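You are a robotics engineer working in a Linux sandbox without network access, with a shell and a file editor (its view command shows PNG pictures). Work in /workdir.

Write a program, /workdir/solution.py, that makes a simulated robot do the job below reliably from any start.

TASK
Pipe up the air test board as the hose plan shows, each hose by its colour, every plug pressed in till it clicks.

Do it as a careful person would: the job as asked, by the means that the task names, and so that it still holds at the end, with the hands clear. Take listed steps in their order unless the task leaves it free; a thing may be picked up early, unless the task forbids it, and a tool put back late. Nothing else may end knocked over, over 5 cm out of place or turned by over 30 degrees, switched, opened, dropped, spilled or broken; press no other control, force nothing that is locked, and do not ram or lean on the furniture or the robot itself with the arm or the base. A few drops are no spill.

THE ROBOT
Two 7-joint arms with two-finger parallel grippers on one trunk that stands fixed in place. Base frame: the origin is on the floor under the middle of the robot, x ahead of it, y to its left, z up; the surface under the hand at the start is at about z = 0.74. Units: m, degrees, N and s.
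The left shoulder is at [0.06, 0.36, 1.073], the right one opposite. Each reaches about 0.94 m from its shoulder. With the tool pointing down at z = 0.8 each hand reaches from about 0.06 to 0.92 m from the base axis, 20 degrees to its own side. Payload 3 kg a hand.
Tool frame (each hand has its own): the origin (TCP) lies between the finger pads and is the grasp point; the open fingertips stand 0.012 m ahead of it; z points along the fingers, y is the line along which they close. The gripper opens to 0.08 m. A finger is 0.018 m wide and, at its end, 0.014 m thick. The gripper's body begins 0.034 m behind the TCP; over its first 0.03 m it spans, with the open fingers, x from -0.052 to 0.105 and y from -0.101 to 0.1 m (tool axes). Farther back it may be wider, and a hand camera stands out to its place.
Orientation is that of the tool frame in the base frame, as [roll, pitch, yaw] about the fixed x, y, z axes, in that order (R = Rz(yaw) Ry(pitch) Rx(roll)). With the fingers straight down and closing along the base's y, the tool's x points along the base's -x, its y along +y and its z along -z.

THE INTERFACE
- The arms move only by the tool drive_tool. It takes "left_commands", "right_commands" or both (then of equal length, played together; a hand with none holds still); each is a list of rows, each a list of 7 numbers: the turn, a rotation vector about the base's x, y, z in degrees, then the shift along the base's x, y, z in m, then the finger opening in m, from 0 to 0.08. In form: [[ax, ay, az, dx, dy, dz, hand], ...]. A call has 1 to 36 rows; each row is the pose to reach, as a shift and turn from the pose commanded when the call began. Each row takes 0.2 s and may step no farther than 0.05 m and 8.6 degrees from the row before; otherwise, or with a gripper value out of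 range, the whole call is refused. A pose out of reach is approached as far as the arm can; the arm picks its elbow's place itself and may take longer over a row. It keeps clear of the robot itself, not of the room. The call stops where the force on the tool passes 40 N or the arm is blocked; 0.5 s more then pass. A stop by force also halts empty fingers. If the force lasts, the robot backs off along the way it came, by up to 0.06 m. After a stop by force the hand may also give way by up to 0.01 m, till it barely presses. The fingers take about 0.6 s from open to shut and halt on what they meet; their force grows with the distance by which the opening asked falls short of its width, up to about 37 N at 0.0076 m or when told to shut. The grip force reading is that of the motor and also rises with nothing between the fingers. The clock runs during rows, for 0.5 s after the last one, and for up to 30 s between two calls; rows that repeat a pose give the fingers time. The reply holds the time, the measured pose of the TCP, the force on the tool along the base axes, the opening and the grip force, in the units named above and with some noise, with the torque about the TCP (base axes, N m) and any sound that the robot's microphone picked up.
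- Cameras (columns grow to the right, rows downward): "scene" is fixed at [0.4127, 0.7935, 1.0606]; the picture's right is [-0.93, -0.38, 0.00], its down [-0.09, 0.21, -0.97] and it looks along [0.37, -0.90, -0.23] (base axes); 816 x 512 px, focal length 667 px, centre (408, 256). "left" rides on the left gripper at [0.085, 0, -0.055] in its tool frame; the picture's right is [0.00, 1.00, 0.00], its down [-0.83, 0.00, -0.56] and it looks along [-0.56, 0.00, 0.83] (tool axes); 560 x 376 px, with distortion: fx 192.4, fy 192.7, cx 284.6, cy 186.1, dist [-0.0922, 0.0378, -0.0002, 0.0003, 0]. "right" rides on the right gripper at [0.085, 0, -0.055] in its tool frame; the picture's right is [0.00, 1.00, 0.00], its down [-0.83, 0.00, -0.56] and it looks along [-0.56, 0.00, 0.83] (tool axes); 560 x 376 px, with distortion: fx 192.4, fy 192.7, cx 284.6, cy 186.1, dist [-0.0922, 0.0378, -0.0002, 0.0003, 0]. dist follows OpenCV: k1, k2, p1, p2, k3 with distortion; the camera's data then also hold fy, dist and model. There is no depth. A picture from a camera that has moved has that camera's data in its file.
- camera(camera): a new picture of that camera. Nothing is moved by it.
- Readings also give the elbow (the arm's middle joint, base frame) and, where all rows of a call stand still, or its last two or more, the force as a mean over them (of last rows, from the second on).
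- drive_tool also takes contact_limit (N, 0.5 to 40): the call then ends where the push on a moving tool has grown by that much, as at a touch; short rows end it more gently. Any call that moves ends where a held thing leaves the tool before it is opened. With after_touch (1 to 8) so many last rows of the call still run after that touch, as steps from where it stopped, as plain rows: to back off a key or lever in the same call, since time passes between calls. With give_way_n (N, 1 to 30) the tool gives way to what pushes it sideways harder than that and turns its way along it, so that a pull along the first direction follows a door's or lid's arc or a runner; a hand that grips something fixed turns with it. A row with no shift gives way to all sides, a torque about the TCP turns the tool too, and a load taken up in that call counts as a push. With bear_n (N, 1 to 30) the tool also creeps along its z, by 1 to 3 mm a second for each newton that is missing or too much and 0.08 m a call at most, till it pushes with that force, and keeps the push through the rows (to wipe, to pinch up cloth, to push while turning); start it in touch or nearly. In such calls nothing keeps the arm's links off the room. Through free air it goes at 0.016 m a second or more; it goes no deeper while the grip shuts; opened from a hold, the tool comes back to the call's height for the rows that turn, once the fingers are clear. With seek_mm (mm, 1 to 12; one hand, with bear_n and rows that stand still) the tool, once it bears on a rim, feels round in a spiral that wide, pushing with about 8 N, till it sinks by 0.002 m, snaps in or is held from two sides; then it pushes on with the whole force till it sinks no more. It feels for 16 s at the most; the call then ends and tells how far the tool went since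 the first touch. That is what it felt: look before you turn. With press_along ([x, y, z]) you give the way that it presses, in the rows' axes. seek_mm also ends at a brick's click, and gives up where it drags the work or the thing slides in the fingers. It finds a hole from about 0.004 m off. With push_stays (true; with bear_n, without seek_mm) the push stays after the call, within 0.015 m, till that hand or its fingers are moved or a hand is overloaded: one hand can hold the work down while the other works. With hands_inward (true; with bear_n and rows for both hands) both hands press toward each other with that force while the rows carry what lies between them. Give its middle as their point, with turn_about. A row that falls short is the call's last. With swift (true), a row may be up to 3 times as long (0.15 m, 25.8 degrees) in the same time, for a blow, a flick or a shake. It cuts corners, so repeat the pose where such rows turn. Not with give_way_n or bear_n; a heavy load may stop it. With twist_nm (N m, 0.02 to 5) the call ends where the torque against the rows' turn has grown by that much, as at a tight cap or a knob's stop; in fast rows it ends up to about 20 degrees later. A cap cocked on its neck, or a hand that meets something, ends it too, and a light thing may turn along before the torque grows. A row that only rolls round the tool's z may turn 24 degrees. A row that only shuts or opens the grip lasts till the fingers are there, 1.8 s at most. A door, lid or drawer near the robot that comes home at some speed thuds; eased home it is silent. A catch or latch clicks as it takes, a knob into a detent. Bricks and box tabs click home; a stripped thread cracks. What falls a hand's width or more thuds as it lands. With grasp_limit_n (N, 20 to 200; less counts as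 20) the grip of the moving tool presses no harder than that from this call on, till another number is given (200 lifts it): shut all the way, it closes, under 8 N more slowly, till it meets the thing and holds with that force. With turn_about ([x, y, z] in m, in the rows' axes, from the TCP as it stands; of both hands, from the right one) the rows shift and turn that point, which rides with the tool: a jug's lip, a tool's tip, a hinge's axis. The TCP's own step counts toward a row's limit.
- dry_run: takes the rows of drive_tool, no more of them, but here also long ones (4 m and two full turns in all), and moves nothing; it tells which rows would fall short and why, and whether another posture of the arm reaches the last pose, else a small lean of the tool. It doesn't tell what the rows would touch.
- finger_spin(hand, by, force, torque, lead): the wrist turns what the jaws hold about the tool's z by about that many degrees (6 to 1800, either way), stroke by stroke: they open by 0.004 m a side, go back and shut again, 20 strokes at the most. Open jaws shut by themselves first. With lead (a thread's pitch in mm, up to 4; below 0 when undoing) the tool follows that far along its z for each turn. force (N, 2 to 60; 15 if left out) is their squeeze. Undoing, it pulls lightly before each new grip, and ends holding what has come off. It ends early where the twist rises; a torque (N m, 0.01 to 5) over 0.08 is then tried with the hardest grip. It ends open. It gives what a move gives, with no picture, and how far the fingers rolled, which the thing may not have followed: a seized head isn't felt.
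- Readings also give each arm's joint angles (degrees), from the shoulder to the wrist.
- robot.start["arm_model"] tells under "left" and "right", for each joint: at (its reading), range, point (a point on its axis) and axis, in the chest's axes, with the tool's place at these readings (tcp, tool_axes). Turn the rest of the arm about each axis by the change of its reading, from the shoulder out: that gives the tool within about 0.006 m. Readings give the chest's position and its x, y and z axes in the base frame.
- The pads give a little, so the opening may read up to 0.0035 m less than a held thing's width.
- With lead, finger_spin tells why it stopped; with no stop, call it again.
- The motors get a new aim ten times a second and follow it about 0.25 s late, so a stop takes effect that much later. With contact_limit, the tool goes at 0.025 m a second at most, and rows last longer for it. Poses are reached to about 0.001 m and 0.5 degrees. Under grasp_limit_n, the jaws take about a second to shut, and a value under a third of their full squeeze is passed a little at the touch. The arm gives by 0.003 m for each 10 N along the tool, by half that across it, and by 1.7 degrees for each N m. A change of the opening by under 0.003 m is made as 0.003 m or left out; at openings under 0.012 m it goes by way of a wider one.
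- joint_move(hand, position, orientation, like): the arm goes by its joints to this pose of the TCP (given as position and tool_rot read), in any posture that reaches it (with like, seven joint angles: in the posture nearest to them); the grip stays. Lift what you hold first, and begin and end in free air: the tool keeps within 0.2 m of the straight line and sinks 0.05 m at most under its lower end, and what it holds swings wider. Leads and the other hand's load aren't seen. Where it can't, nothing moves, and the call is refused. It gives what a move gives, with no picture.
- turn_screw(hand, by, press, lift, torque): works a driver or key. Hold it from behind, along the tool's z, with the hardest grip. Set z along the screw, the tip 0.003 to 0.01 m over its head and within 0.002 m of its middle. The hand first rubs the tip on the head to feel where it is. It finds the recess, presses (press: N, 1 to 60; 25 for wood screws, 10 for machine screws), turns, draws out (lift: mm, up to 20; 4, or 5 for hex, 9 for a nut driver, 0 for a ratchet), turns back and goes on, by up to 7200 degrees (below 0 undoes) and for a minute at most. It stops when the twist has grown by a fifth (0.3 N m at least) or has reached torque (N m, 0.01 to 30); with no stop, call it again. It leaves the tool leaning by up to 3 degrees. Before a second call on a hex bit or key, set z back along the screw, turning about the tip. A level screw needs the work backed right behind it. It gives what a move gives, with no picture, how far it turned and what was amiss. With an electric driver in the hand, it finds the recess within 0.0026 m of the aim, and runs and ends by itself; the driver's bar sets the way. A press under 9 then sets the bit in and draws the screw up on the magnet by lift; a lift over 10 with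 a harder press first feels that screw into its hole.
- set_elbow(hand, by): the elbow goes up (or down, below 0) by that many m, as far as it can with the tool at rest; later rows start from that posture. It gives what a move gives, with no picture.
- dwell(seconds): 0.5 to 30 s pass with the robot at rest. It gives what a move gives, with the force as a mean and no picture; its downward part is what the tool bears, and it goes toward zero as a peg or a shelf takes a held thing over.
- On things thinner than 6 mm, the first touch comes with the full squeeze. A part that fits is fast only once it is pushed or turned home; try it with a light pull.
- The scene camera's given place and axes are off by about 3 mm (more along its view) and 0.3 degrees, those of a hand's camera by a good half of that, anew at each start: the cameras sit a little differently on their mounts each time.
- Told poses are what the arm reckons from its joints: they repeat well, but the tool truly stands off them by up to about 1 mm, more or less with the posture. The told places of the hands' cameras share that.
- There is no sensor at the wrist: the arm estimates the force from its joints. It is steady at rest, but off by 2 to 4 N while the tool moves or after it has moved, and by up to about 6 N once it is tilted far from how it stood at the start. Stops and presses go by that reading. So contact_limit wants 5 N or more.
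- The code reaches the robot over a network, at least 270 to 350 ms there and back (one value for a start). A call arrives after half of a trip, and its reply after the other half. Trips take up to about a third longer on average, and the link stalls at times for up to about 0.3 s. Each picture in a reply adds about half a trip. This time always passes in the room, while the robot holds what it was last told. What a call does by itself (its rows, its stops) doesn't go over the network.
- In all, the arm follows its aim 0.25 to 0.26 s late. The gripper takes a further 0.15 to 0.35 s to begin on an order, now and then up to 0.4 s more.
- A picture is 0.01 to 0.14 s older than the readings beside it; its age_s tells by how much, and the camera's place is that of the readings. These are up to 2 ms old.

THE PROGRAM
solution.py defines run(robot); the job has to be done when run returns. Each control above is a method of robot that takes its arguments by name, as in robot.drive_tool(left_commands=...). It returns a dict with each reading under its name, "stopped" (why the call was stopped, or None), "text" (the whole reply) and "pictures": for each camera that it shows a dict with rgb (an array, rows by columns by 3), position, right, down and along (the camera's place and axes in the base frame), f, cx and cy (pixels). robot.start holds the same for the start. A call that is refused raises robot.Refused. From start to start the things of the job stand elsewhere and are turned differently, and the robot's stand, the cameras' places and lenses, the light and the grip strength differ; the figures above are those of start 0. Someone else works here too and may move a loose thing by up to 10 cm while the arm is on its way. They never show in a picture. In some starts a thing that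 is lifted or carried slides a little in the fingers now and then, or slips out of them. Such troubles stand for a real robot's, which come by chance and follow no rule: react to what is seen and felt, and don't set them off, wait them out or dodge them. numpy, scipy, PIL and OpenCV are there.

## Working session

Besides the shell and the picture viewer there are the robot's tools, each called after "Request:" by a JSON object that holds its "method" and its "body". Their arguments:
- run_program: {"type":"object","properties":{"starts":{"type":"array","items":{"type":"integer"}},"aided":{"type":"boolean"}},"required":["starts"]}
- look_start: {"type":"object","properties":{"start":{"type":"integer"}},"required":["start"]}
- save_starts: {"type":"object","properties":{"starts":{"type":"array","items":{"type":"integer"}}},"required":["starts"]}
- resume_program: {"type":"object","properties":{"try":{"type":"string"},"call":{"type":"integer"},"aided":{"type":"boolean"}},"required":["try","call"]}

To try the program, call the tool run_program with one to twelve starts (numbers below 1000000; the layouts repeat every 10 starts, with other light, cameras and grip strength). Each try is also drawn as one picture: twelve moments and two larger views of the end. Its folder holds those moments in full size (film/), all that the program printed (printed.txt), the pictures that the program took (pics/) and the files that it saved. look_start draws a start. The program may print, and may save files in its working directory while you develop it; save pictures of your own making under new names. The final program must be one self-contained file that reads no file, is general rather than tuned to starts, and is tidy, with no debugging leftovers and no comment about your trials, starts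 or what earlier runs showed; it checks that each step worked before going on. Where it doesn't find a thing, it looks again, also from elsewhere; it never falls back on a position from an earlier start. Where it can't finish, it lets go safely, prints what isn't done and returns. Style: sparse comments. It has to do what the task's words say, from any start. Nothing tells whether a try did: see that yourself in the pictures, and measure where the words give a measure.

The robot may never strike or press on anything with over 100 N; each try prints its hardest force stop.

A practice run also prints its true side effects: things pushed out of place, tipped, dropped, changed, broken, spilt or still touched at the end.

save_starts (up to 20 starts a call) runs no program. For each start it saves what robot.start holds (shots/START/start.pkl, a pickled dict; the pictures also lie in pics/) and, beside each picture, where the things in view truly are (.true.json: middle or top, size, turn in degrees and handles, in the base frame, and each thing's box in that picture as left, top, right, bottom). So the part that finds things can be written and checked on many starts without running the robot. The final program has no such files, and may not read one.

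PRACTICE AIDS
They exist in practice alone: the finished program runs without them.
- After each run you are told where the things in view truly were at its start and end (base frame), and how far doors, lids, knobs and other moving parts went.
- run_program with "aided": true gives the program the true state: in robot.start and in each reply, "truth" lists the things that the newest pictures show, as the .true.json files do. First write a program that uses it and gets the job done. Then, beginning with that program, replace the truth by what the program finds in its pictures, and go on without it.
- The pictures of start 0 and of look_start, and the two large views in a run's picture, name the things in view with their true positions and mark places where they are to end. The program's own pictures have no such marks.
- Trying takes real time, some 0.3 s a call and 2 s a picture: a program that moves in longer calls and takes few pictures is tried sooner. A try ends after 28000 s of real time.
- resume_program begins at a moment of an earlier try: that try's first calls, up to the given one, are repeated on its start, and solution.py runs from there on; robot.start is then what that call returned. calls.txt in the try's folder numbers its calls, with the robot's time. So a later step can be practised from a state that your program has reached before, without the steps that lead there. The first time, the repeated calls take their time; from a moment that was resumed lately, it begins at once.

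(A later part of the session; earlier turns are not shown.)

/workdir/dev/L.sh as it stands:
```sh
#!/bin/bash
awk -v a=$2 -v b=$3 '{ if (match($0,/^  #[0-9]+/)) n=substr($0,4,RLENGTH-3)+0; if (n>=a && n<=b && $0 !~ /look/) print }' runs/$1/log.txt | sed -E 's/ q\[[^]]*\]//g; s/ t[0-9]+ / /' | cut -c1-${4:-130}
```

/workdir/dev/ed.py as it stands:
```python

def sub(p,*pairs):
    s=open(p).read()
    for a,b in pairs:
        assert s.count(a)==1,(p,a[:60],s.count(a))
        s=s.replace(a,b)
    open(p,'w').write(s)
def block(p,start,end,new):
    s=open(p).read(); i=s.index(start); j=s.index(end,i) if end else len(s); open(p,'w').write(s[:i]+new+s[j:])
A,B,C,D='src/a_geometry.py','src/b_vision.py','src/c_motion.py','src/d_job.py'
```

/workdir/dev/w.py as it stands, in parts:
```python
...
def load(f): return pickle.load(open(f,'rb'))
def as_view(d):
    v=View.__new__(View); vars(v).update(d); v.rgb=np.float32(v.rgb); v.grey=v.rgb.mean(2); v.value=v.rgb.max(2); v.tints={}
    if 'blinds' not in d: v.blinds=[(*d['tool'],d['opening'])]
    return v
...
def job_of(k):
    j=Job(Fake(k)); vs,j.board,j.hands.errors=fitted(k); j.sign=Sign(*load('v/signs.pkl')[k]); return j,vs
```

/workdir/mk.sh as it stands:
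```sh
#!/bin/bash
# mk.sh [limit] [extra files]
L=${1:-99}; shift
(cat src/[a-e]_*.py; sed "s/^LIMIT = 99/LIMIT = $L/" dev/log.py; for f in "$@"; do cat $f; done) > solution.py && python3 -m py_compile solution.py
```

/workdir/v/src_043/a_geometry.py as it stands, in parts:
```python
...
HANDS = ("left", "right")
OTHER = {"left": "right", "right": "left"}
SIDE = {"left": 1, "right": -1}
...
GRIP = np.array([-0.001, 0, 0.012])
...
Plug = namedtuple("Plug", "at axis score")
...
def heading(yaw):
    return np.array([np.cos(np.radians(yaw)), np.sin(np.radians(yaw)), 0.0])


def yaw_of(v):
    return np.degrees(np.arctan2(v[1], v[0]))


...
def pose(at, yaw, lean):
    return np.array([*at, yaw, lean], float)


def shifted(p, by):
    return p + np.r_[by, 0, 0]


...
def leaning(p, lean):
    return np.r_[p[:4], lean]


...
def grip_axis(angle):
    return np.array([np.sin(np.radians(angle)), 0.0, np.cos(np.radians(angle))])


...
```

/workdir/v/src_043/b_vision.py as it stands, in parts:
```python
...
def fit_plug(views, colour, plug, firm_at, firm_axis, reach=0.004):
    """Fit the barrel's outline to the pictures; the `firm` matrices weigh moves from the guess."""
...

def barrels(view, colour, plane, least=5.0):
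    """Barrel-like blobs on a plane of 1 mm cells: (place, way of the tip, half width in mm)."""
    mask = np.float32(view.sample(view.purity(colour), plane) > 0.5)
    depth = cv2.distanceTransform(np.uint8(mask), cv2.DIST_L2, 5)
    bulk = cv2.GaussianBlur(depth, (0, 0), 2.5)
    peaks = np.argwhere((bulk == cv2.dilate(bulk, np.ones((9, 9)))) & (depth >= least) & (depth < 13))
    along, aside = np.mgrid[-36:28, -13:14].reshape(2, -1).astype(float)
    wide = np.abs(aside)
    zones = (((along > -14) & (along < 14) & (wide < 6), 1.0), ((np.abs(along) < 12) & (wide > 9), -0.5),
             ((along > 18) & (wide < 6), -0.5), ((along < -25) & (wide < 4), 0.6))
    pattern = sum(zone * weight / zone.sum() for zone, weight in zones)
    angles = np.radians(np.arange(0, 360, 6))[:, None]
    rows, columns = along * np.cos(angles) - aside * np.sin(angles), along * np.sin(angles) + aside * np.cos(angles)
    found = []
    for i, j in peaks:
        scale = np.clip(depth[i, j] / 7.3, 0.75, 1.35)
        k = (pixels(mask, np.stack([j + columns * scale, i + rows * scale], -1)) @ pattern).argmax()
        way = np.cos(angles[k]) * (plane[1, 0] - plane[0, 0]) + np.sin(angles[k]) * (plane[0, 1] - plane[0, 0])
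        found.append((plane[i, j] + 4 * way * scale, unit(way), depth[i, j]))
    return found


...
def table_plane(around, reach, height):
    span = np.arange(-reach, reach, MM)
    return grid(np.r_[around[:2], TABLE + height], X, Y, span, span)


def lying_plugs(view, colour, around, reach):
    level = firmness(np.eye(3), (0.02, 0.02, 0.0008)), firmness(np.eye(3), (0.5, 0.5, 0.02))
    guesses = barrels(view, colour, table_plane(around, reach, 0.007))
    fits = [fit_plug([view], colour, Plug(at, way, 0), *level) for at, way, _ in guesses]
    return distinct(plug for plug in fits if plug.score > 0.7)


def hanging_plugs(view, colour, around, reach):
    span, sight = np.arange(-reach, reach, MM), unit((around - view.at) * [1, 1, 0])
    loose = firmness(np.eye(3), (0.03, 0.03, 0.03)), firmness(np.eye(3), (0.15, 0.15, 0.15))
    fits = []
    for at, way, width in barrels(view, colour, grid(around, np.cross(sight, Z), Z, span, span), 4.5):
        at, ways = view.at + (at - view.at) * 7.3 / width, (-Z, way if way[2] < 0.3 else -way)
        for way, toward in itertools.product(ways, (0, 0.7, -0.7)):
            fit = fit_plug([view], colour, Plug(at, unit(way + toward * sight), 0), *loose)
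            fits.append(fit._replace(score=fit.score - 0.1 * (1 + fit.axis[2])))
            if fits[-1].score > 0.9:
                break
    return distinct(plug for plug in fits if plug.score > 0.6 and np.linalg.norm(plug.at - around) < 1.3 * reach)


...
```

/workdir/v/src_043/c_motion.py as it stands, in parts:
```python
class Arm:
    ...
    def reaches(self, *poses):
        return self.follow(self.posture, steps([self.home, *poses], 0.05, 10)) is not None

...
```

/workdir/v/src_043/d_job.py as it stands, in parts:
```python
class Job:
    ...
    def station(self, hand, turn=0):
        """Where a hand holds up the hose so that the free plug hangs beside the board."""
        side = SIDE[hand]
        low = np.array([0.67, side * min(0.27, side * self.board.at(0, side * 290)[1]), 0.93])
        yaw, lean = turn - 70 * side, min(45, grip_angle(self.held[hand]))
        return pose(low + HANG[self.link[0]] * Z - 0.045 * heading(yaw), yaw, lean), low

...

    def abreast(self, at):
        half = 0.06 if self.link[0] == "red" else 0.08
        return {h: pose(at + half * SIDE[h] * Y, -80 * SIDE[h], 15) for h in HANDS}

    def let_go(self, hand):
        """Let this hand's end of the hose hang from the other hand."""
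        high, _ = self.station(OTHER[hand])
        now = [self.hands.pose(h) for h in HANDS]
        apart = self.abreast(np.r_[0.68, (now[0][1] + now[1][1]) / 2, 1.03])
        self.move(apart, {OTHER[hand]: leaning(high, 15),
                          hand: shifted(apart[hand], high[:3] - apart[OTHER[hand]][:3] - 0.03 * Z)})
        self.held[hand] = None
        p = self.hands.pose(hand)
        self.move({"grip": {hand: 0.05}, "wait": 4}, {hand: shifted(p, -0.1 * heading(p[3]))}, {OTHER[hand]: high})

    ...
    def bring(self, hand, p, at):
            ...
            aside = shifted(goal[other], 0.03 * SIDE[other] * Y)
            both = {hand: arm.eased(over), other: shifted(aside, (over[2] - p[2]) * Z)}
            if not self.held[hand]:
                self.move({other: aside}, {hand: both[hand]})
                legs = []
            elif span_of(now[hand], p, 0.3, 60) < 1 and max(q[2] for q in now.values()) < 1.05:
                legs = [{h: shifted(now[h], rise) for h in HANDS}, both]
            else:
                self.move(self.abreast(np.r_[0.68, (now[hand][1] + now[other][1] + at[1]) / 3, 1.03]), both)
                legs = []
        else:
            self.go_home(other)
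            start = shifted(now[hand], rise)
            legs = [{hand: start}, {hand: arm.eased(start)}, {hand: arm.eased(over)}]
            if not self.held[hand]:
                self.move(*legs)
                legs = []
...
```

```bash
cd /workdir && cp -r src v/src_043b && cat > v/e1.py <<'E'
exec(open('dev/ed.py').read())
sub(B, ('def barrels(view, colour, plane, least=5.0):', 'def barrels(view, colour, plane, least, most):'),
 ('(depth >= least) & (depth < 13))', '(depth >= least) & (depth < most))'),
 ('''    guesses = barrels(view, colour, table_plane(around, reach, 0.007))
    fits = [fit_plug([view], colour, Plug(at, way, 0), *level) for at, way, _ in guesses]
''', '''    fits = []
    for at, way, width in barrels(view, colour, table_plane(around, reach, 0.007), 5, 17):
        # A wide blob may be two plugs side by side.
        for aside in (0, 0.007, -0.007) if width > 9 else (0,):
            fits.append(fit_plug([view], colour, Plug(at + aside * np.cross(Z, way), way, 0), *level))
'''),
 ('Z, span, span), 4.5):', 'Z, span, span), 4.5, 13):'))
sub(D, ('''    def abreast(self, at):
        half = 0.06 if self.link[0] == "red" else 0.08
        return {h: pose(at + half * SIDE[h] * Y, -80 * SIDE[h], 15) for h in HANDS}
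''', '''    def abreast(self, y):
        half = 0.06 if self.link[0] == "red" else 0.08
        return {h: pose((0.68, np.clip(y, -0.22, 0.22) + half * SIDE[h], 1.03), -80 * SIDE[h], 15) for h in HANDS}
'''),
 ('''        now = [self.hands.pose(h) for h in HANDS]
        apart = self.abreast(np.r_[0.68, (now[0][1] + now[1][1]) / 2, 1.03])
''', '''        apart = self.abreast(np.mean([self.hands.pose(h)[1] for h in HANDS]))
'''),
 ('self.abreast(np.r_[0.68, (now[hand][1] + now[other][1] + at[1]) / 3, 1.03])', 'self.abreast((now[hand][1] + now[other][1] + at[1]) / 3)'))
E
python3 v/e1.py; cat > v/t_ly.py <<'E'
exec(open('dev/w.py').read())
for run, ns in (('043_start99',(151,154,157,160,166,169)),('043_start109',(151,154))):
    for n in ns:
        D = load(f'runs/{run}/v{n:04d}.pkl'); v = as_view(D['view'])
        print(run, n, v.hand, [(tuple((p.at*1000).round()[:2].tolist()), round(yaw_of(p.axis)), round(float(p.score),2)) for p in lying_plugs(v,'blue',v.at,0.35)])
# let_go reach
for k in range(10):
    j, _ = job_of(k); bad = []
    for colour in ('blue','red'):
        j.link = (colour, 'x', 'y')
        for hand in HANDS:
            j.held[OTHER[hand]] = Plug(GRIP, grip_axis(47), 1)
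            high, _ = j.station(OTHER[hand])
            for y in (-0.3, 0, 0.3):
                apart = j.abreast(y)
                q = shifted(apart[hand], high[:3] - apart[OTHER[hand]][:3] - 0.03 * Z)
                ok = j.arms[hand].reaches(apart[hand], q, shifted(q, -0.1*heading(q[3]))), j.arms[OTHER[hand]].reaches(apart[OTHER[hand]], leaning(high,15), high)
                if not all(ok): bad.append((colour, hand, y, ok, q.round(2)))
    print(k, bad)
E
python3 v/t_ly.py
```

```text
043_start99 151 right [((713.0, -352.0), 74, 0.86), ((698.0, -350.0), 65, 0.75)]
043_start99 154 right [((697.0, -350.0), 65, 0.79), ((713.0, -353.0), 73, 0.73)]
043_start99 157 right [((713.0, -353.0), 74, 0.78), ((698.0, -351.0), 65, 0.72)]
043_start99 160 right [((713.0, -353.0), 75, 0.87), ((697.0, -351.0), 65, 0.77)]
043_start99 166 right [((713.0, -352.0), 73, 0.83), ((698.0, -350.0), 65, 0.75)]
043_start99 169 right [((713.0, -353.0), 74, 0.93)]
043_start109 151 right [((713.0, -352.0), 75, 0.97)]
043_start109 154 right [((713.0, -352.0), 74, 0.97), ((697.0, -350.0), 65, 0.92)]
0 []
1 []
2 []
3 []
4 []
5 []
6 []
7 []
8 []
9 []
```

```bash
cd /workdir && cat dev/resume.py; ls runs/043_start109/s01[5-7]*; python3 dev/resume.py 043_start109 166 > v/hook.py && ./mk.sh 4 v/hook.py && echo ok
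```

```text
# resume.py run call  -> prints a hook that restores the job's state
import sys,glob,pickle,base64
run=glob.glob('runs/'+sys.argv[1]+'*')[0]; n=int(sys.argv[2])
S=pickle.load(open(f'{run}/s{n:04d}.pkl','rb')); st=pickle.load(open('shots/0/start.pkl','rb'))
S['start']={k:st[k] for k in ('arm_model','chest position')}
print(f'''
import base64
_S = pickle.loads(base64.b64decode({base64.b64encode(pickle.dumps(S))!r}))
CALL0 = {n}
_arm = Arm.__init__
Arm.__init__ = lambda s, start, h: _arm(s, start if 'arm_model' in start else _S['start'], h)
_hands = Hands.__init__
def _hnew(s, robot):
    if 'left_position' not in robot.start:
        robot.start.update({{k: v for k, v in robot.dwell(seconds=0.5).items() if k != 'pictures'}})
    _hands(s, robot)
Hands.__init__ = _hnew
def HOOK(job):
    H = job.hands; H.aim, H.opening, H.errors = _S['aim'], _S['opening'], _S['errors']
    for h, x in _S['held'].items(): job.held[h] = x and Plug(*x)
    job.link, job.seated, job.plan = _S['link'], _S['seated'], _S['plan']
    job.board, job.sign = Board(*_S['board']), Sign(*_S['sign'])
    for k, x in _S.get('extra', {{}}).items(): setattr(job, k, x)
    job.survey = lambda *a: None
''')
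runs/043_start109/s0156.pkl
runs/043_start109/s0166.pkl
runs/043_start109/s0167.pkl
runs/043_start109/s0169.pkl
runs/043_start109/s0170.pkl
runs/043_start109/s0172.pkl
runs/043_start109/s0173.pkl
runs/043_start109/s0175.pkl
runs/043_start109/s0177.pkl
ok
```

Request:
{"method": "resume_program", "body": {"try": "043_start109", "call": 166}}

```text
start 109: the program ran to its end; ended at 594 s after 36 calls; force stops 0; side effects: none; picture: runs/044_start109/film.png
truly, at the start (base frame, m): blue air hose middle [0.678, 0.269, 0.743]; blue hose plug middle [0.672, 0.168, 0.747], turned 8.0 degrees; blue hose plug middle [0.71, 0.174, 0.747], turned -173.0 degrees; blue air hose middle [0.669, -0.443, 0.743]; blue hose plug middle [0.675, -0.342, 0.747], turned -14.0 degrees; blue hose plug middle [0.712, -0.351, 0.747], turned 165.0 degrees; blue air hose middle [0.834, -0.409, 0.743]; blue hose plug middle [0.776, -0.326, 0.747], turned 25.0 degrees; blue hose plug middle [0.811, -0.31, 0.747], turned -157.0 degrees; yellow air hose middle [0.599, -0.387, 0.743]; yellow hose plug middle [0.56, -0.294, 0.747], turned -173.0 degrees; yellow hose plug middle [0.597, -0.286, 0.747], turned -171.0 degrees; yellow air hose middle [0.763, 0.325, 0.744]; yellow hose plug middle [0.757, 0.225, 0.747], turned -176.0 degrees; yellow hose plug middle [0.776, 0.226, 0.747], turned 180.0 degrees; yellow air hose middle [0.801, 0.333, 0.744]
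truly, at the end (base frame, m): blue air hose middle [0.788, -0.125, 0.823]; blue hose plug middle [0.812, -0.034, 0.808], turned -70.0 degrees; blue hose plug middle [0.706, -0.166, 0.808], turned 165.0 degrees; blue air hose middle [0.77, -0.122, 0.897]; blue hose plug middle [0.706, -0.11, 0.808], turned -172.0 degrees; blue hose plug middle [0.812, -0.154, 0.808], turned 178.0 degrees; blue air hose middle [0.8, -0.014, 0.848]; blue hose plug middle [0.706, -0.054, 0.808], turned -6.0 degrees; blue hose plug middle [0.812, 0.086, 0.808], turned -76.0 degrees; yellow air hose middle [0.756, -0.143, 0.859]; yellow hose plug middle [0.664, -0.166, 0.808], turned -101.0 degrees; yellow hose plug middle [0.812, -0.076, 0.808], turned 41.0 degrees; yellow air hose middle [0.765, 0.325, 0.744]; yellow hose plug middle [0.762, 0.226, 0.747], turned -175.0 degrees; yellow hose plug middle [0.777, 0.226, 0.747], turned 180.0 degrees; yellow air hose middle [0.802, 0.334, 0.744]
limit
```

```bash
cd /workdir && dev/L.sh 044_start109 160 205 170
```

```text
  #167 gap78 room79 need264 l [ 655.6  278.  1189.7] y-70 l15 F[-2 -2  1] w13.0 r [ 655.1  118.1 1160.7] y80 l15 F[ 2 -1 -1] w2.7 
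  #168 gap82 room313 need0 l [ 654.7  278.3 1189.7] y-70 l45 F[-1 -1  0] w13.0 r [ 637.2   20.1 1160.6] y80 l15 F[ 1 -1 -1] w50.4 
catch ['right'] after #168
hoist ['left'] after #168
  #169 gap140 room155 need0 r [667.4 108.7 978.1] y50 l47 F[ 2 -1  0] w50.4 
  #171 gap175 room136 need0 r [611.5 193.3 936.7] y50 l47 F[ 2  0 -1] w50.4 
  #173 gap175 room136 need0 r [611.5 193.2 936.7] y50 l47 F[ 2  0 -1] w50.4 
  sight [649.3 235.2 929.1] slant 5 aside 21 score 0.98
  #175 gap159 room119 need0 r [642.9 227.9 935.8] y50 l53 F[ 2 -1 -2] w44.5 
  #176 gap159 room119 need0 r [643.1 227.7 935.7] y50 l53 F[ 2 -1 -2] w12.8 
insert ['right', 'PUSHER OUT'] after #176
  #177 gap49 room106 need268 l [ 832.3    2.2 1003.1] y-70 l40 F[ 0 -2 -1] w12.8 r [ 804.5 -157.   938.1] y30 l22 F[ 2 -1 -1] w12.6 
  #178 gap46 room23 need203 l [832.3 -29.4 917.7] y-70 l40 F[ 0 -1  2] w12.8 r [ 804.2 -158.4  854.8] y30 l47 F[ 3  0 -1] w12.8 
  measured True at [-1.9  0.4 14.6] angle 41.6 side 0.1 tip [13.7  0.4 32.2] score 0.69
enter ['right', 'PUSHER OUT'] after #180
sweep ['right', 'PUSHER OUT'] after #180
  #181 gap50 room9 need213 l [832.2 -13.9 918.5] y-70 l40 F[-1 -1  1] w12.8 r [ 802.9 -159.7  834.4] y30 l42 F[ 3 -1 -1] w12.8 
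  #182 gap62 room15 need207 r [ 803.1 -159.7  826.9] y30 l42 F[ 1 -1  5] w12.8 
press ['right', 'PUSHER OUT'] after #182
  #183 gap70 room3 need218 r [ 802.5 -159.7  816.9] y30 l43 F[ 4  1 14] w12.8  heard: snap
  #184 gap72 room-2 need210 r [ 802.6 -159.6  817.2] y30 l42 F[ 2  0 -1] w23.9 
  height -0.2
  #187 gap53 room19 need226 l [832.6   6.1 918.7] y-70 l40 F[-1  2  1] w12.8 r [ 782.4 -270.7  963.2] y30 l42 F[ 2  0 -1] w23.9 
insert ['left', '2 A'] after #187
  #188 gap189 room156 need226 r [ 689.2 -459.4 1030.7] y0 l1 F[ 1 -2  0] w23.9 
  #189 gap166 room24 need238 l [ 697.8 -106.2  854.6] y-20 l47 F[-1  1  2] w12.8 
  #190 gap57 room83 need167 r [ 776.2 -229.6  918.2] y80 l32 F[3 0 0] w80.0 
  measured True at [-2.2 -0.5 14.2] angle 45.7 side 0.1 tip [14.6 -0.5 30.6] score 0.61
enter ['left', '2 A'] after #192
sweep ['left', '2 A'] after #192
  #193 gap64 room4 need176 l [ 696.1 -104.7  832.2] y-20 l46 F[0 0 1] w12.8 r [ 776.5 -244.4  918.4] y80 l32 F[ 1  0 -2] w80.0 
  #194 gap78 room11 need162 l [ 695.5 -105.1  824.9] y-20 l46 F[-4  3 10] w12.8 
press ['left', '2 A'] after #194
  #195 gap89 room2 need165 l [ 694.8 -105.1  819.3] y-20 l47 F[-1  0 23] w12.8 
  #196 gap102 room-0 need165 l [ 694.8 -105.3  814.9] y-20 l47 F[ 1 -2 17] w12.8  heard: snap
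  #197 gap91 room-2 need0 l [ 694.4 -104.8  815.1] y-20 l46 F[0 0 0] w23.9 
  height -0.3
  #200 gap92 room19 need0 l [631.3   3.1 960.1] y-20 l46 F[ 0 -1  1] w23.9 
  #201 gap188 room112 need0 l [ 689.7  460.5 1031. ] y0 l0 F[-2  1  1] w23.9 r [ 690.5 -459.4 1031.2] y0 l0 F[ 1 -2  0] w80.0 
  #202 gap188 room112 need0 l [ 690.2  460.3 1029.9] y0 l-0 F[ 0 -1  0] w23.9 r [ 690.3 -459.2 1030.9] y0 l0 F[ 0 -2 -1] w80.0 
fetch [] after #202
```

```bash
cd /workdir && cp -r src v/src_045 && cat src/*.py > solution.py && python3 -m py_compile solution.py && awk 'length>120' solution.py | wc -l; python3 -m pyflakes solution.py 2>&1 | head; grep -n "#" solution.py; wc -l solution.py
```

```text
0
python3.13: No module named pyflakes
28:# The board's make, in mm from the mouth of port 1 B. The cylinders' ports stand in the order of
29:# work: from the middle outward, so that slack hoses do not settle on a port that is still to do.
46:# The plug's make, along its axis from the middle: tip, and the barrel's rims with their radii.
49:# Where colour meets metal, by the way to the metal and the rims that may form the edge.
419:        # Unknowns: shift, turn, and how many pixels the blur eats off the outline.
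513:        # A wide blob may be two plugs side by side.
939:            # A bent hose points its plug at the hand: turn it away.
1199:            # The slide's hoses arch against the fingers here, and pull toward the middle of the board.
1338 solution.py
```

Request:
{"method": "run_program", "body": {"starts": [110,111,112,113,114,115,116,117,118,119,120,129]}}

```text
start 110: the program ran to its end; ended at 1022 s after 341 calls; force stops 0; side effects: none; picture: runs/045_start110/film.png
truly, at the start (base frame, m): blue air hose middle [0.643, 0.302, 0.743]; blue hose plug middle [0.678, 0.207, 0.747], turned 31.0 degrees; blue hose plug middle [0.71, 0.226, 0.747], turned -150.0 degrees; blue air hose middle [0.732, -0.446, 0.743]; blue hose plug middle [0.703, -0.349, 0.747], turned 6.0 degrees; blue hose plug middle [0.741, -0.345, 0.747], turned -175.0 degrees; blue air hose middle [0.807, -0.415, 0.743]; blue hose plug middle [0.783, -0.317, 0.747], turned 3.0 degrees; blue hose plug middle [0.821, -0.315, 0.747], turned -178.0 degrees; yellow air hose middle [0.643, -0.453, 0.743]; yellow hose plug middle [0.613, -0.356, 0.747], turned -179.0 degrees; yellow hose plug middle [0.651, -0.352, 0.747], turned -176.0 degrees; yellow air hose middle [0.769, 0.268, 0.743]; yellow hose plug middle [0.765, 0.167, 0.747], turned 10.0 degrees; yellow hose plug middle [0.803, 0.172, 0.747], turned -173.0 degrees; yellow air hose middle [0.877, 0.311, 0.743]
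truly, at the end (base frame, m): blue air hose middle [0.76, 0.029, 0.852]; blue hose plug middle [0.706, -0.054, 0.808], turned -107.0 degrees; blue hose plug middle [0.812, 0.086, 0.808], turned 151.0 degrees; blue air hose middle [0.75, -0.072, 0.834]; blue hose plug middle [0.812, -0.034, 0.808], turned 33.0 degrees; blue hose plug middle [0.706, -0.166, 0.808], turned -72.0 degrees; blue air hose middle [0.79, -0.096, 0.824]; blue hose plug middle [0.812, -0.154, 0.808], turned 33.0 degrees; blue hose plug middle [0.706, -0.11, 0.808], turned -67.0 degrees; yellow air hose middle [0.756, -0.141, 0.859]; yellow hose plug middle [0.664, -0.166, 0.808], turned -92.0 degrees; yellow hose plug middle [0.812, -0.076, 0.808], turned 43.0 degrees; yellow air hose middle [0.769, -0.119, 0.859]; yellow hose plug middle [0.664, -0.11, 0.807], turned 162.0 degrees; yellow hose plug middle [0.812, -0.196, 0.808], turned -115.0 degrees; yellow air hose middle [0.772, -0.034, 0.858]

start 111: the program ran to its end; ended at 1077 s after 370 calls; force stops 0; side effects: none; picture: runs/045_start111/film.png
truly, at the start (base frame, m): blue air hose middle [0.663, 0.309, 0.743]; blue hose plug middle [0.666, 0.208, 0.747], turned 13.0 degrees; blue hose plug middle [0.703, 0.216, 0.747], turned -168.0 degrees; blue air hose middle [0.681, -0.43, 0.744]; blue hose plug middle [0.709, -0.334, 0.747], turned 154.0 degrees; blue hose plug middle [0.737, -0.345, 0.747], turned 154.0 degrees; blue air hose middle [0.849, -0.392, 0.743]; blue hose plug middle [0.848, -0.291, 0.747], turned -10.0 degrees; blue hose plug middle [0.885, -0.298, 0.747], turned 169.0 degrees; yellow air hose middle [0.641, -0.405, 0.744]; yellow hose plug middle [0.618, -0.304, 0.747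], turned 5.0 degrees; yellow hose plug middle [0.65, -0.309, 0.747], turned 6.0 degrees; yellow air hose middle [0.796, 0.31, 0.743]; yellow hose plug middle [0.761, 0.215, 0.747], turned -7.0 degrees; yellow hose plug middle [0.798, 0.209, 0.747], turned 169.0 degrees; yellow air hose middle [0.862, 0.265, 0.743]
truly, at the end (base frame, m): blue air hose middle [0.777, -0.11, 0.814]; blue hose plug middle [0.812, -0.033, 0.808], turned -69.0 degrees; blue hose plug middle [0.706, -0.166, 0.808], turned 166.0 degrees; blue air hose middle [0.753, -0.161, 0.869]; blue hose plug middle [0.706, -0.11, 0.808], turned -110.0 degrees; blue hose plug middle [0.812, -0.154, 0.808], turned 25.0 degrees; blue air hose middle [0.799, -0.014, 0.835]; blue hose plug middle [0.706, -0.054, 0.808], turned -13.0 degrees; blue hose plug middle [0.812, 0.086, 0.808], turned -67.0 degrees; yellow air hose middle [0.737, -0.167, 0.878]; yellow hose plug middle [0.664, -0.11, 0.808], turned -93.0 degrees; yellow hose plug middle [0.812, -0.196, 0.808], turned 11.0 degrees; yellow air hose middle [0.721, -0.081, 0.853]; yellow hose plug middle [0.664, -0.166, 0.808], turned 167.0 degrees; yellow hose plug middle [0.812, -0.076, 0.808], turned -88.0 degrees; yellow air hose middle [0.774, -0.039, 0.844]

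start 112: the program ran to its end; ended at 1034 s after 353 calls; force stops 0; side effects: none; picture: runs/045_start112/film.png
truly, at the start (base frame, m): blue air hose middle [0.685, 0.319, 0.743]; blue hose plug middle [0.666, 0.219, 0.747], turned 0.0 degrees; blue hose plug middle [0.704, 0.219, 0.747], turned 179.0 degrees; blue air hose middle [0.723, -0.425, 0.743]; blue hose plug middle [0.702, -0.325, 0.747], turned 1.0 degrees; blue hose plug middle [0.74, -0.325, 0.747], turned -180.0 degrees; blue air hose middle [0.859, -0.424, 0.743]; blue hose plug middle [0.853, -0.322, 0.747], turned -7.0 degrees; blue hose plug middle [0.89, -0.327, 0.747], turned 172.0 degrees; yellow air hose middle [0.636, -0.396, 0.743]; yellow hose plug middle [0.616, -0.296, 0.747], turned 175.0 degrees; yellow hose plug middle [0.654, -0.296, 0.747], turned 178.0 degrees; yellow air hose middle [0.777, 0.27, 0.743]; yellow hose plug middle [0.746, 0.174, 0.747], turned -6.0 degrees; yellow hose plug middle [0.783, 0.168, 0.747], turned 171.0 degrees; yellow air hose middle [0.854, 0.281, 0.743]
truly, at the end (base frame, m): blue air hose middle [0.759, 0.023, 0.847]; blue hose plug middle [0.706, -0.054, 0.808], turned -104.0 degrees; blue hose plug middle [0.812, 0.086, 0.808], turned 149.0 degrees; blue air hose middle [0.748, -0.07, 0.835]; blue hose plug middle [0.812, -0.034, 0.808], turned 31.0 degrees; blue hose plug middle [0.706, -0.166, 0.808], turned -57.0 degrees; blue air hose middle [0.791, -0.097, 0.824]; blue hose plug middle [0.812, -0.154, 0.808], turned 27.0 degrees; blue hose plug middle [0.706, -0.11, 0.808], turned -66.0 degrees; yellow air hose middle [0.755, -0.143, 0.859]; yellow hose plug middle [0.664, -0.166, 0.808], turned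 -103.0 degrees; yellow hose plug middle [0.812, -0.076, 0.808], turned 44.0 degrees; yellow air hose middle [0.77, -0.118, 0.858]; yellow hose plug middle [0.664, -0.11, 0.808], turned 170.0 degrees; yellow hose plug middle [0.812, -0.196, 0.808], turned -122.0 degrees; yellow air hose middle [0.772, -0.034, 0.858]

start 113: the program ran to its end; ended at 1134 s after 399 calls; force stops 1, the hardest at 40 N; side effects: none; picture: runs/045_start113/film.png
truly, at the start (base frame, m): blue air hose middle [0.69, 0.296, 0.743]; blue hose plug middle [0.664, 0.198, 0.747], turned -4.0 degrees; blue hose plug middle [0.702, 0.196, 0.747], turned 175.0 degrees; blue air hose middle [0.719, -0.393, 0.743]; blue hose plug middle [0.701, -0.287, 0.747], turned 3.0 degrees; blue hose plug middle [0.739, -0.3, 0.747], turned -176.0 degrees; blue air hose middle [0.823, -0.433, 0.746]; blue hose plug middle [0.809, -0.336, 0.747], turned -168.0 degrees; blue hose plug middle [0.846, -0.336, 0.748], turned -177.0 degrees; yellow air hose middle [0.632, -0.423, 0.743]; yellow hose plug middle [0.616, -0.323, 0.747], turned 173.0 degrees; yellow hose plug middle [0.654, -0.324, 0.747], turned 176.0 degrees; yellow air hose middle [0.768, 0.303, 0.743]; yellow hose plug middle [0.757, 0.202, 0.747], turned 7.0 degrees; yellow hose plug middle [0.795, 0.205, 0.747], turned -176.0 degrees; yellow air hose middle [0.852, 0.295, 0.743]
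truly, at the end (base frame, m): blue air hose middle [0.768, 0.024, 0.843]; blue hose plug middle [0.706, -0.054, 0.808], turned -107.0 degrees; blue hose plug middle [0.812, 0.086, 0.808], turned 158.0 degrees; blue air hose middle [0.753, -0.073, 0.829]; blue hose plug middle [0.812, -0.034, 0.808], turned 32.0 degrees; blue hose plug middle [0.706, -0.166, 0.808], turned -67.0 degrees; blue air hose middle [0.792, -0.103, 0.828]; blue hose plug middle [0.706, -0.11, 0.808], turned 3.0 degrees; blue hose plug middle [0.812, -0.154, 0.808], turned -143.0 degrees; yellow air hose middle [0.76, -0.141, 0.854]; yellow hose plug middle [0.664, -0.166, 0.808], turned -94.0 degrees; yellow hose plug middle [0.812, -0.076, 0.808], turned 42.0 degrees; yellow air hose middle [0.768, -0.121, 0.865]; yellow hose plug middle [0.664, -0.11, 0.808], turned 166.0 degrees; yellow hose plug middle [0.812, -0.196, 0.808], turned -126.0 degrees; yellow air hose middle [0.773, -0.032, 0.837]
Trying again: stopped in row 4

start 114: the program ran to its end; ended at 995 s after 343 calls; force stops 0; side effects: none; picture: runs/045_start114/film.png
truly, at the start (base frame, m): blue air hose middle [0.702, 0.344, 0.743]; blue hose plug middle [0.656, 0.254, 0.747], turned -16.0 degrees; blue hose plug middle [0.692, 0.243, 0.747], turned 163.0 degrees; blue air hose middle [0.735, -0.393, 0.743]; blue hose plug middle [0.7, -0.297, 0.747], turned 10.0 degrees; blue hose plug middle [0.738, -0.291, 0.747], turned -172.0 degrees; blue air hose middle [0.836, -0.328, 0.743]; blue hose plug middle [0.872, -0.233, 0.747], turned -31.0 degrees; blue hose plug middle [0.905, -0.253, 0.747], turned 148.0 degrees; yellow air hose middle [0.663, -0.385, 0.743]; yellow hose plug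 middle [0.622, -0.293, 0.747], turned -172.0 degrees; yellow hose plug middle [0.659, -0.284, 0.747], turned -170.0 degrees; yellow air hose middle [0.787, 0.352, 0.743]; yellow hose plug middle [0.752, 0.257, 0.747], turned -7.0 degrees; yellow hose plug middle [0.79, 0.25, 0.747], turned 169.0 degrees; yellow air hose middle [0.88, 0.319, 0.743]
truly, at the end (base frame, m): blue air hose middle [0.752, 0.085, 0.841]; blue hose plug middle [0.706, -0.004, 0.808], turned -107.0 degrees; blue hose plug middle [0.812, 0.136, 0.808], turned 158.0 degrees; blue air hose middle [0.799, -0.081, 0.835]; blue hose plug middle [0.706, -0.116, 0.808], turned 3.0 degrees; blue hose plug middle [0.812, 0.016, 0.808], turned -70.0 degrees; blue air hose middle [0.793, -0.038, 0.84]; blue hose plug middle [0.812, -0.104, 0.808], turned 25.0 degrees; blue hose plug middle [0.706, -0.06, 0.808], turned -65.0 degrees; yellow air hose middle [0.756, -0.091, 0.851]; yellow hose plug middle [0.664, -0.116, 0.808], turned -94.0 degrees; yellow hose plug middle [0.812, -0.026, 0.808], turned 26.0 degrees; yellow air hose middle [0.767, -0.073, 0.868]; yellow hose plug middle [0.664, -0.06, 0.808], turned 162.0 degrees; yellow hose plug middle [0.812, -0.146, 0.808], turned -125.0 degrees; yellow air hose middle [0.773, 0.014, 0.855]

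start 115: the program ran to its end; ended at 1231 s after 407 calls; force stops 0; side effects: none; picture: runs/045_start115/film.png
truly, at the start (base frame, m): blue air hose middle [0.646, 0.312, 0.743]; blue hose plug middle [0.646, 0.211, 0.747], turned 11.0 degrees; blue hose plug middle [0.683, 0.219, 0.747], turned -170.0 degrees; blue air hose middle [0.691, -0.407, 0.743]; blue hose plug middle [0.687, -0.305, 0.747], turned -8.0 degrees; blue hose plug middle [0.725, -0.311, 0.747], turned 171.0 degrees; blue air hose middle [0.824, -0.388, 0.743]; blue hose plug middle [0.79, -0.293, 0.747], turned 9.0 degrees; blue hose plug middle [0.828, -0.287, 0.747], turned -172.0 degrees; yellow air hose middle [0.576, -0.41, 0.743]; yellow hose plug middle [0.562, -0.31, 0.747], turned 172.0 degrees; yellow hose plug middle [0.6, -0.312, 0.747], turned 175.0 degrees; yellow air hose middle [0.746, 0.315, 0.743]; yellow hose plug middle [0.758, 0.214, 0.747], turned 19.0 degrees; yellow hose plug middle [0.794, 0.225, 0.747], turned -164.0 degrees; yellow air hose middle [0.848, 0.275, 0.743]
truly, at the end (base frame, m): blue air hose middle [0.747, 0.034, 0.829]; blue hose plug middle [0.706, -0.054, 0.808], turned -106.0 degrees; blue hose plug middle [0.812, 0.086, 0.808], turned 158.0 degrees; blue air hose middle [0.761, -0.078, 0.83]; blue hose plug middle [0.812, -0.034, 0.808], turned 33.0 degrees; blue hose plug middle [0.706, -0.166, 0.808], turned -68.0 degrees; blue air hose middle [0.788, -0.086, 0.849]; blue hose plug middle [0.812, -0.154, 0.808], turned 34.0 degrees; blue hose plug middle [0.706, -0.11, 0.808], turned -70.0 degrees; yellow air hose middle [0.735, -0.168, 0.876]; yellow hose plug middle [0.663, -0.11, 0.808], turned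 -91.0 degrees; yellow hose plug middle [0.812, -0.196, 0.808], turned 10.0 degrees; yellow air hose middle [0.74, -0.09, 0.837]; yellow hose plug middle [0.664, -0.166, 0.808], turned 174.0 degrees; yellow hose plug middle [0.812, -0.076, 0.808], turned -104.0 degrees; yellow air hose middle [0.774, -0.035, 0.852]
Trying again: the left hand fell short
Trying again: the plug is not home in P

start 116: the program ran to its end; ended at 1111 s after 385 calls; force stops 0; side effects: none; picture: runs/045_start116/film.png
truly, at the start (base frame, m): blue air hose middle [0.703, 0.381, 0.743]; blue hose plug middle [0.677, 0.283, 0.747], turned -4.0 degrees; blue hose plug middle [0.714, 0.28, 0.747], turned 175.0 degrees; blue air hose middle [0.688, -0.356, 0.743]; blue hose plug middle [0.662, -0.257, 0.747], turned 4.0 degrees; blue hose plug middle [0.7, -0.255, 0.747], turned -177.0 degrees; blue air hose middle [0.832, -0.399, 0.743]; blue hose plug middle [0.779, -0.312, 0.747], turned 21.0 degrees; blue hose plug middle [0.815, -0.299, 0.747], turned -160.0 degrees; yellow air hose middle [0.545, -0.331, 0.743]; yellow hose plug middle [0.574, -0.234, 0.747], turned -28.0 degrees; yellow hose plug middle [0.608, -0.251, 0.747], turned -27.0 degrees; yellow air hose middle [0.774, 0.334, 0.743]; yellow hose plug middle [0.751, 0.235, 0.747], turned -1.0 degrees; yellow hose plug middle [0.789, 0.233, 0.747], turned 176.0 degrees; yellow air hose middle [0.833, 0.359, 0.743]
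truly, at the end (base frame, m): blue air hose middle [0.754, 0.091, 0.827]; blue hose plug middle [0.706, -0.004, 0.808], turned -107.0 degrees; blue hose plug middle [0.812, 0.136, 0.808], turned 158.0 degrees; blue air hose middle [0.798, -0.067, 0.864]; blue hose plug middle [0.812, 0.016, 0.808], turned -109.0 degrees; blue hose plug middle [0.706, -0.116, 0.808], turned 6.0 degrees; blue air hose middle [0.795, -0.043, 0.851]; blue hose plug middle [0.812, -0.104, 0.808], turned 34.0 degrees; blue hose plug middle [0.706, -0.06, 0.808], turned -78.0 degrees; yellow air hose middle [0.765, 0.018, 0.871]; yellow hose plug middle [0.664, -0.004, 0.808], turned 4.0 degrees; yellow hose plug middle [0.812, 0.094, 0.808], turned -25.0 degrees; yellow air hose middle [0.722, -0.029, 0.841]; yellow hose plug middle [0.664, -0.116, 0.808], turned 174.0 degrees; yellow hose plug middle [0.812, -0.026, 0.808], turned -102.0 degrees; yellow air hose middle [0.765, -0.076, 0.874]
Trying again: the plug is not home in GATE BACK

start 117: the program ran to its end; ended at 1255 s after 436 calls; force stops 0; side effects: none; picture: runs/045_start117/film.png
truly, at the start (base frame, m): blue air hose middle [0.67, 0.375, 0.743]; blue hose plug middle [0.667, 0.274, 0.747], turned 10.0 degrees; blue hose plug middle [0.705, 0.281, 0.747], turned -171.0 degrees; blue air hose middle [0.673, -0.294, 0.745]; blue hose plug middle [0.699, -0.197, 0.747], turned 153.0 degrees; blue hose plug middle [0.735, -0.211, 0.747], turned 155.0 degrees; blue air hose middle [0.811, -0.295, 0.743]; blue hose plug middle [0.828, -0.195, 0.747], turned -20.0 degrees; blue hose plug middle [0.864, -0.208, 0.747], turned 159.0 degrees; yellow air hose middle [0.665, -0.315, 0.745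]; yellow hose plug middle [0.595, -0.245, 0.747], turned 32.0 degrees; yellow hose plug middle [0.621, -0.223, 0.747], turned 18.0 degrees; yellow air hose middle [0.775, 0.417, 0.743]; yellow hose plug middle [0.759, 0.317, 0.747], turned 4.0 degrees; yellow hose plug middle [0.797, 0.318, 0.747], turned -179.0 degrees; yellow air hose middle [0.869, 0.391, 0.743]
truly, at the end (base frame, m): blue air hose middle [0.736, 0.023, 0.823]; blue hose plug middle [0.706, -0.066, 0.808], turned -89.0 degrees; blue hose plug middle [0.812, 0.066, 0.808], turned 160.0 degrees; blue air hose middle [0.754, -0.066, 0.846]; blue hose plug middle [0.706, -0.01, 0.808], turned -104.0 degrees; blue hose plug middle [0.812, -0.054, 0.808], turned 24.0 degrees; blue air hose middle [0.798, 0.084, 0.841]; blue hose plug middle [0.706, 0.046, 0.808], turned -4.0 degrees; blue hose plug middle [0.812, 0.186, 0.808], turned -71.0 degrees; yellow air hose middle [0.735, -0.078, 0.863]; yellow hose plug middle [0.664, -0.01, 0.808], turned -92.0 degrees; yellow hose plug middle [0.812, -0.096, 0.808], turned 18.0 degrees; yellow air hose middle [0.772, -0.045, 0.832]; yellow hose plug middle [0.812, 0.024, 0.808], turned -140.0 degrees; yellow hose plug middle [0.664, -0.066, 0.808], turned -112.0 degrees; yellow air hose middle [0.772, 0.064, 0.839]
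Trying again: the plug is not home in 1 A

start 118: the program ran to its end; ended at 1115 s after 381 calls; force stops 0; side effects: none; picture: runs/045_start118/film.png
truly, at the start (base frame, m): blue air hose middle [0.723, 0.229, 0.743]; blue hose plug middle [0.677, 0.14, 0.747], turned 161.0 degrees; blue hose plug middle [0.712, 0.128, 0.747], turned 162.0 degrees; blue air hose middle [0.706, -0.492, 0.743]; blue hose plug middle [0.705, -0.391, 0.747], turned -10.0 degrees; blue hose plug middle [0.743, -0.398, 0.747], turned 169.0 degrees; blue air hose middle [0.787, -0.463, 0.743]; blue hose plug middle [0.812, -0.365, 0.747], turned -25.0 degrees; blue hose plug middle [0.847, -0.381, 0.747], turned 154.0 degrees; yellow air hose middle [0.6, -0.447, 0.743]; yellow hose plug middle [0.617, -0.348, 0.747], turned 154.0 degrees; yellow hose plug middle [0.653, -0.361, 0.747], turned 157.0 degrees; yellow air hose middle [0.791, 0.223, 0.743]; yellow hose plug middle [0.76, 0.126, 0.747], turned -5.0 degrees; yellow hose plug middle [0.798, 0.123, 0.747], turned 173.0 degrees; yellow air hose middle [0.852, 0.238, 0.743]
truly, at the end (base frame, m): blue air hose middle [0.76, -0.019, 0.833]; blue hose plug middle [0.706, -0.104, 0.808], turned -104.0 degrees; blue hose plug middle [0.812, 0.036, 0.808], turned 154.0 degrees; blue air hose middle [0.753, -0.13, 0.824]; blue hose plug middle [0.812, -0.084, 0.808], turned 33.0 degrees; blue hose plug middle [0.706, -0.216, 0.808], turned -76.0 degrees; blue air hose middle [0.792, -0.148, 0.825]; blue hose plug middle [0.812, -0.204, 0.808], turned 34.0 degrees; blue hose plug middle [0.706, -0.16, 0.808], turned -76.0 degrees; yellow air hose middle [0.757, -0.191, 0.858]; yellow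 hose plug middle [0.664, -0.216, 0.808], turned -96.0 degrees; yellow hose plug middle [0.812, -0.126, 0.808], turned 32.0 degrees; yellow air hose middle [0.766, -0.171, 0.867]; yellow hose plug middle [0.664, -0.16, 0.808], turned 170.0 degrees; yellow hose plug middle [0.812, -0.246, 0.808], turned -127.0 degrees; yellow air hose middle [0.72, -0.019, 0.84]
Trying again: the plug is not home in P

start 119: the program ran to its end; ended at 1074 s after 359 calls; force stops 0; side effects: none; picture: runs/045_start119/film.png
truly, at the start (base frame, m): blue air hose middle [0.678, 0.269, 0.743]; blue hose plug middle [0.672, 0.168, 0.747], turned 8.0 degrees; blue hose plug middle [0.71, 0.174, 0.747], turned -173.0 degrees; blue air hose middle [0.669, -0.443, 0.743]; blue hose plug middle [0.675, -0.342, 0.747], turned -14.0 degrees; blue hose plug middle [0.712, -0.351, 0.747], turned 165.0 degrees; blue air hose middle [0.834, -0.409, 0.743]; blue hose plug middle [0.776, -0.326, 0.747], turned 25.0 degrees; blue hose plug middle [0.811, -0.31, 0.747], turned -157.0 degrees; yellow air hose middle [0.599, -0.387, 0.743]; yellow hose plug middle [0.56, -0.294, 0.747], turned -173.0 degrees; yellow hose plug middle [0.597, -0.286, 0.747], turned -171.0 degrees; yellow air hose middle [0.763, 0.325, 0.744]; yellow hose plug middle [0.757, 0.225, 0.747], turned -176.0 degrees; yellow hose plug middle [0.776, 0.226, 0.747], turned 180.0 degrees; yellow air hose middle [0.801, 0.333, 0.744]
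truly, at the end (base frame, m): blue air hose middle [0.779, -0.113, 0.818]; blue hose plug middle [0.812, -0.034, 0.808], turned -70.0 degrees; blue hose plug middle [0.706, -0.166, 0.808], turned 167.0 degrees; blue air hose middle [0.74, 0.034, 0.837]; blue hose plug middle [0.812, 0.086, 0.808], turned -118.0 degrees; blue hose plug middle [0.706, -0.054, 0.808], turned -8.0 degrees; blue air hose middle [0.795, -0.102, 0.825]; blue hose plug middle [0.812, -0.154, 0.808], turned 25.0 degrees; blue hose plug middle [0.706, -0.11, 0.808], turned -77.0 degrees; yellow air hose middle [0.756, -0.145, 0.853]; yellow hose plug middle [0.664, -0.166, 0.808], turned -93.0 degrees; yellow hose plug middle [0.812, -0.076, 0.808], turned 43.0 degrees; yellow air hose middle [0.754, -0.005, 0.885]; yellow hose plug middle [0.664, -0.054, 0.808], turned -77.0 degrees; yellow hose plug middle [0.812, 0.044, 0.808], turned 80.0 degrees; yellow air hose middle [0.769, -0.117, 0.857]

start 120: the program ran to its end; ended at 1127 s after 400 calls; force stops 0; side effects: none; picture: runs/045_start120/film.png
truly, at the start (base frame, m): blue air hose middle [0.643, 0.302, 0.743]; blue hose plug middle [0.678, 0.207, 0.747], turned 31.0 degrees; blue hose plug middle [0.71, 0.226, 0.747], turned -150.0 degrees; blue air hose middle [0.732, -0.446, 0.743]; blue hose plug middle [0.703, -0.349, 0.747], turned 6.0 degrees; blue hose plug middle [0.741, -0.345, 0.747], turned -175.0 degrees; blue air hose middle [0.807, -0.415, 0.743]; blue hose plug middle [0.783, -0.317, 0.747], turned 3.0 degrees; blue hose plug middle [0.821, -0.315, 0.747], turned -178.0 degrees; yellow air hose middle [0.643, -0.453, 0.743]; yellow hose plug middle [0.613, -0.356, 0.747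], turned -179.0 degrees; yellow hose plug middle [0.651, -0.352, 0.747], turned -176.0 degrees; yellow air hose middle [0.769, 0.268, 0.743]; yellow hose plug middle [0.765, 0.167, 0.747], turned 10.0 degrees; yellow hose plug middle [0.803, 0.172, 0.747], turned -173.0 degrees; yellow air hose middle [0.877, 0.311, 0.743]
truly, at the end (base frame, m): blue air hose middle [0.756, 0.029, 0.853]; blue hose plug middle [0.706, -0.054, 0.808], turned -105.0 degrees; blue hose plug middle [0.812, 0.086, 0.808], turned 151.0 degrees; blue air hose middle [0.75, -0.073, 0.836]; blue hose plug middle [0.812, -0.034, 0.808], turned 32.0 degrees; blue hose plug middle [0.706, -0.166, 0.808], turned -68.0 degrees; blue air hose middle [0.793, -0.097, 0.824]; blue hose plug middle [0.812, -0.154, 0.808], turned 31.0 degrees; blue hose plug middle [0.706, -0.11, 0.808], turned -68.0 degrees; yellow air hose middle [0.754, -0.14, 0.83]; yellow hose plug middle [0.664, -0.166, 0.808], turned -93.0 degrees; yellow hose plug middle [0.812, -0.076, 0.808], turned 70.0 degrees; yellow air hose middle [0.77, -0.12, 0.856]; yellow hose plug middle [0.664, -0.11, 0.808], turned 170.0 degrees; yellow hose plug middle [0.812, -0.196, 0.808], turned -125.0 degrees; yellow air hose middle [0.773, -0.036, 0.855]
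Trying again: this grip does not bring the plug into port SLIDE BACK
Trying again: the free yellow plug was lost from sight

start 129: the program ran to its end; ended at 1208 s after 408 calls; force stops 1, the hardest at 40 N; side effects: none; picture: runs/045_start129/film.png
truly, at the start (base frame, m): blue air hose middle [0.678, 0.269, 0.743]; blue hose plug middle [0.672, 0.168, 0.747], turned 8.0 degrees; blue hose plug middle [0.71, 0.174, 0.747], turned -173.0 degrees; blue air hose middle [0.669, -0.443, 0.743]; blue hose plug middle [0.675, -0.342, 0.747], turned -14.0 degrees; blue hose plug middle [0.712, -0.351, 0.747], turned 165.0 degrees; blue air hose middle [0.834, -0.409, 0.743]; blue hose plug middle [0.776, -0.326, 0.747], turned 25.0 degrees; blue hose plug middle [0.811, -0.31, 0.747], turned -157.0 degrees; yellow air hose middle [0.599, -0.387, 0.743]; yellow hose plug middle [0.56, -0.294, 0.747], turned -173.0 degrees; yellow hose plug middle [0.597, -0.286, 0.747], turned -171.0 degrees; yellow air hose middle [0.763, 0.325, 0.744]; yellow hose plug middle [0.757, 0.225, 0.747], turned -176.0 degrees; yellow hose plug middle [0.776, 0.226, 0.747], turned 180.0 degrees; yellow air hose middle [0.801, 0.333, 0.744]
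truly, at the end (base frame, m): blue air hose middle [0.775, -0.109, 0.813]; blue hose plug middle [0.812, -0.034, 0.808], turned -71.0 degrees; blue hose plug middle [0.706, -0.166, 0.808], turned 166.0 degrees; blue air hose middle [0.793, -0.088, 0.842]; blue hose plug middle [0.812, -0.154, 0.808], turned 18.0 degrees; blue hose plug middle [0.706, -0.11, 0.808], turned -46.0 degrees; blue air hose middle [0.798, -0.014, 0.842]; blue hose plug middle [0.706, -0.054, 0.808], turned -2.0 degrees; blue hose plug middle [0.812, 0.086, 0.808], turned -84.0 degrees; yellow air hose middle [0.755, -0.144, 0.859]; yellow hose plug middle [0.664, -0.166, 0.808], turned -91.0 degrees; yellow hose plug middle [0.812, -0.076, 0.808], turned 44.0 degrees; yellow air hose middle [0.744, 0.007, 0.826]; yellow hose plug middle [0.664, -0.054, 0.808], turned -93.0 degrees; yellow hose plug middle [0.812, 0.044, 0.808], turned 158.0 degrees; yellow air hose middle [0.768, -0.116, 0.857]
Trying again: stopped in row 1 
Trying again: a plug slipped in the fingers
```

```bash
cd /workdir; ls runs/045_start113 runs/045_start113/film; ls runs/045_start113/pics | head -12; ls runs/045_start113/pics | tail -12; cat runs/045_start113/pics/$(ls runs/045_start113/pics | grep json | tail -1); tail -12 runs/045_start113/calls.txt | cut -c1-250; cat dev/hi.py
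```

```text
runs/045_start113:
calls.txt
film
film.png
pics
printed.txt
solution.py

runs/045_start113/film:
00_0s.png
01_41s.png
02_69s.png
03_139s.png
04_199s.png
05_266s.png
06_380s.png
07_474s.png
08_658s.png
09_918s.png
10_1020s.png
11_1134s.png
000_left.json
000_left.png
000_right.json
000_right.png
000_scene.json
000_scene.png
002_left.json
002_left.png
003_right.json
003_right.png
006_left.json
006_left.png
438_left.json
438_left.png
439_right.json
439_right.png
444_left.json
444_left.png
445_right.json
445_right.png
447_left.json
447_left.png
448_right.json
448_right.png
{"position": [0.7122, -0.304, 0.995], "right": [-0.9414, 0.3374, -0.0022], "down": [0.1948, 0.549, 0.8128], "along": [0.2754, 0.7647, -0.5825], "f": 192.4, "cx": 284.6, "cy": 186.1, "fy": 192.7, "dist": [-0.0922, 0.0378, -0.0002, 0.0003, 0], "model": "radial", "age_s": 0.048}388 1103.1 s camera
389 1113.2 s drive_tool
390 1117.4 s drive_tool
391 1119.4 s joint_move
392 1122.7 s drive_tool
393 1123.0 s camera
394 1123.5 s camera
395 1126.8 s drive_tool
396 1127.1 s camera
397 1127.6 s camera
398 1132.0 s drive_tool
399 1134.2 s drive_tool
exec(open('dev/w.py').read())
DBG=len(sys.argv)>2
import re
def col(n): return 'red' if n in('AIR','P') else 'blue' if n[-1] in 'AT' else 'yellow'
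for d in sorted(sum((glob.glob(f'runs/{p}*') for p in sys.argv[1].split(',')),[])):
    L=open(d+'/log.txt').read().split('\n'); out=[]
    for i,l in enumerate(L):
        if l.startswith('  height') and 'look' in L[i-1] and 'look' not in L[i-3]:
            name=re.findall(r"'([^']*)'",next(x for x in L[i::-1] if x.startswith(('press','inspect'))))
            if not name: continue
            name=name[1]; n=int(L[i-1].split()[0][1:]); Ds=[load(f'{d}/v{k:04d}.pkl') for k in (n-1,n)]
            out.append(f"{name[0]+name.split()[-1][0]}{1000*height_over([as_view(D['view']) for D in Ds],col(name),Board(*Ds[0]['board']).port(name)):+.1f}")
    if out: print(d[5:],'press',*out)
    Ds=[load(f) for f in sorted(glob.glob(d+'/v*.pkl'))[-4:]]
    if Ds[0]['step']!='inspect': continue
    vs=[as_view(D['view']) for D in Ds]; b=Board(*Ds[0]['board'])
    print(d[5:],'last ',*[f"{n[0]+n.split()[-1][0]}{height_over(vs,col(n),b.port(n))*1000:+.1f}" for n in PORTS])
```

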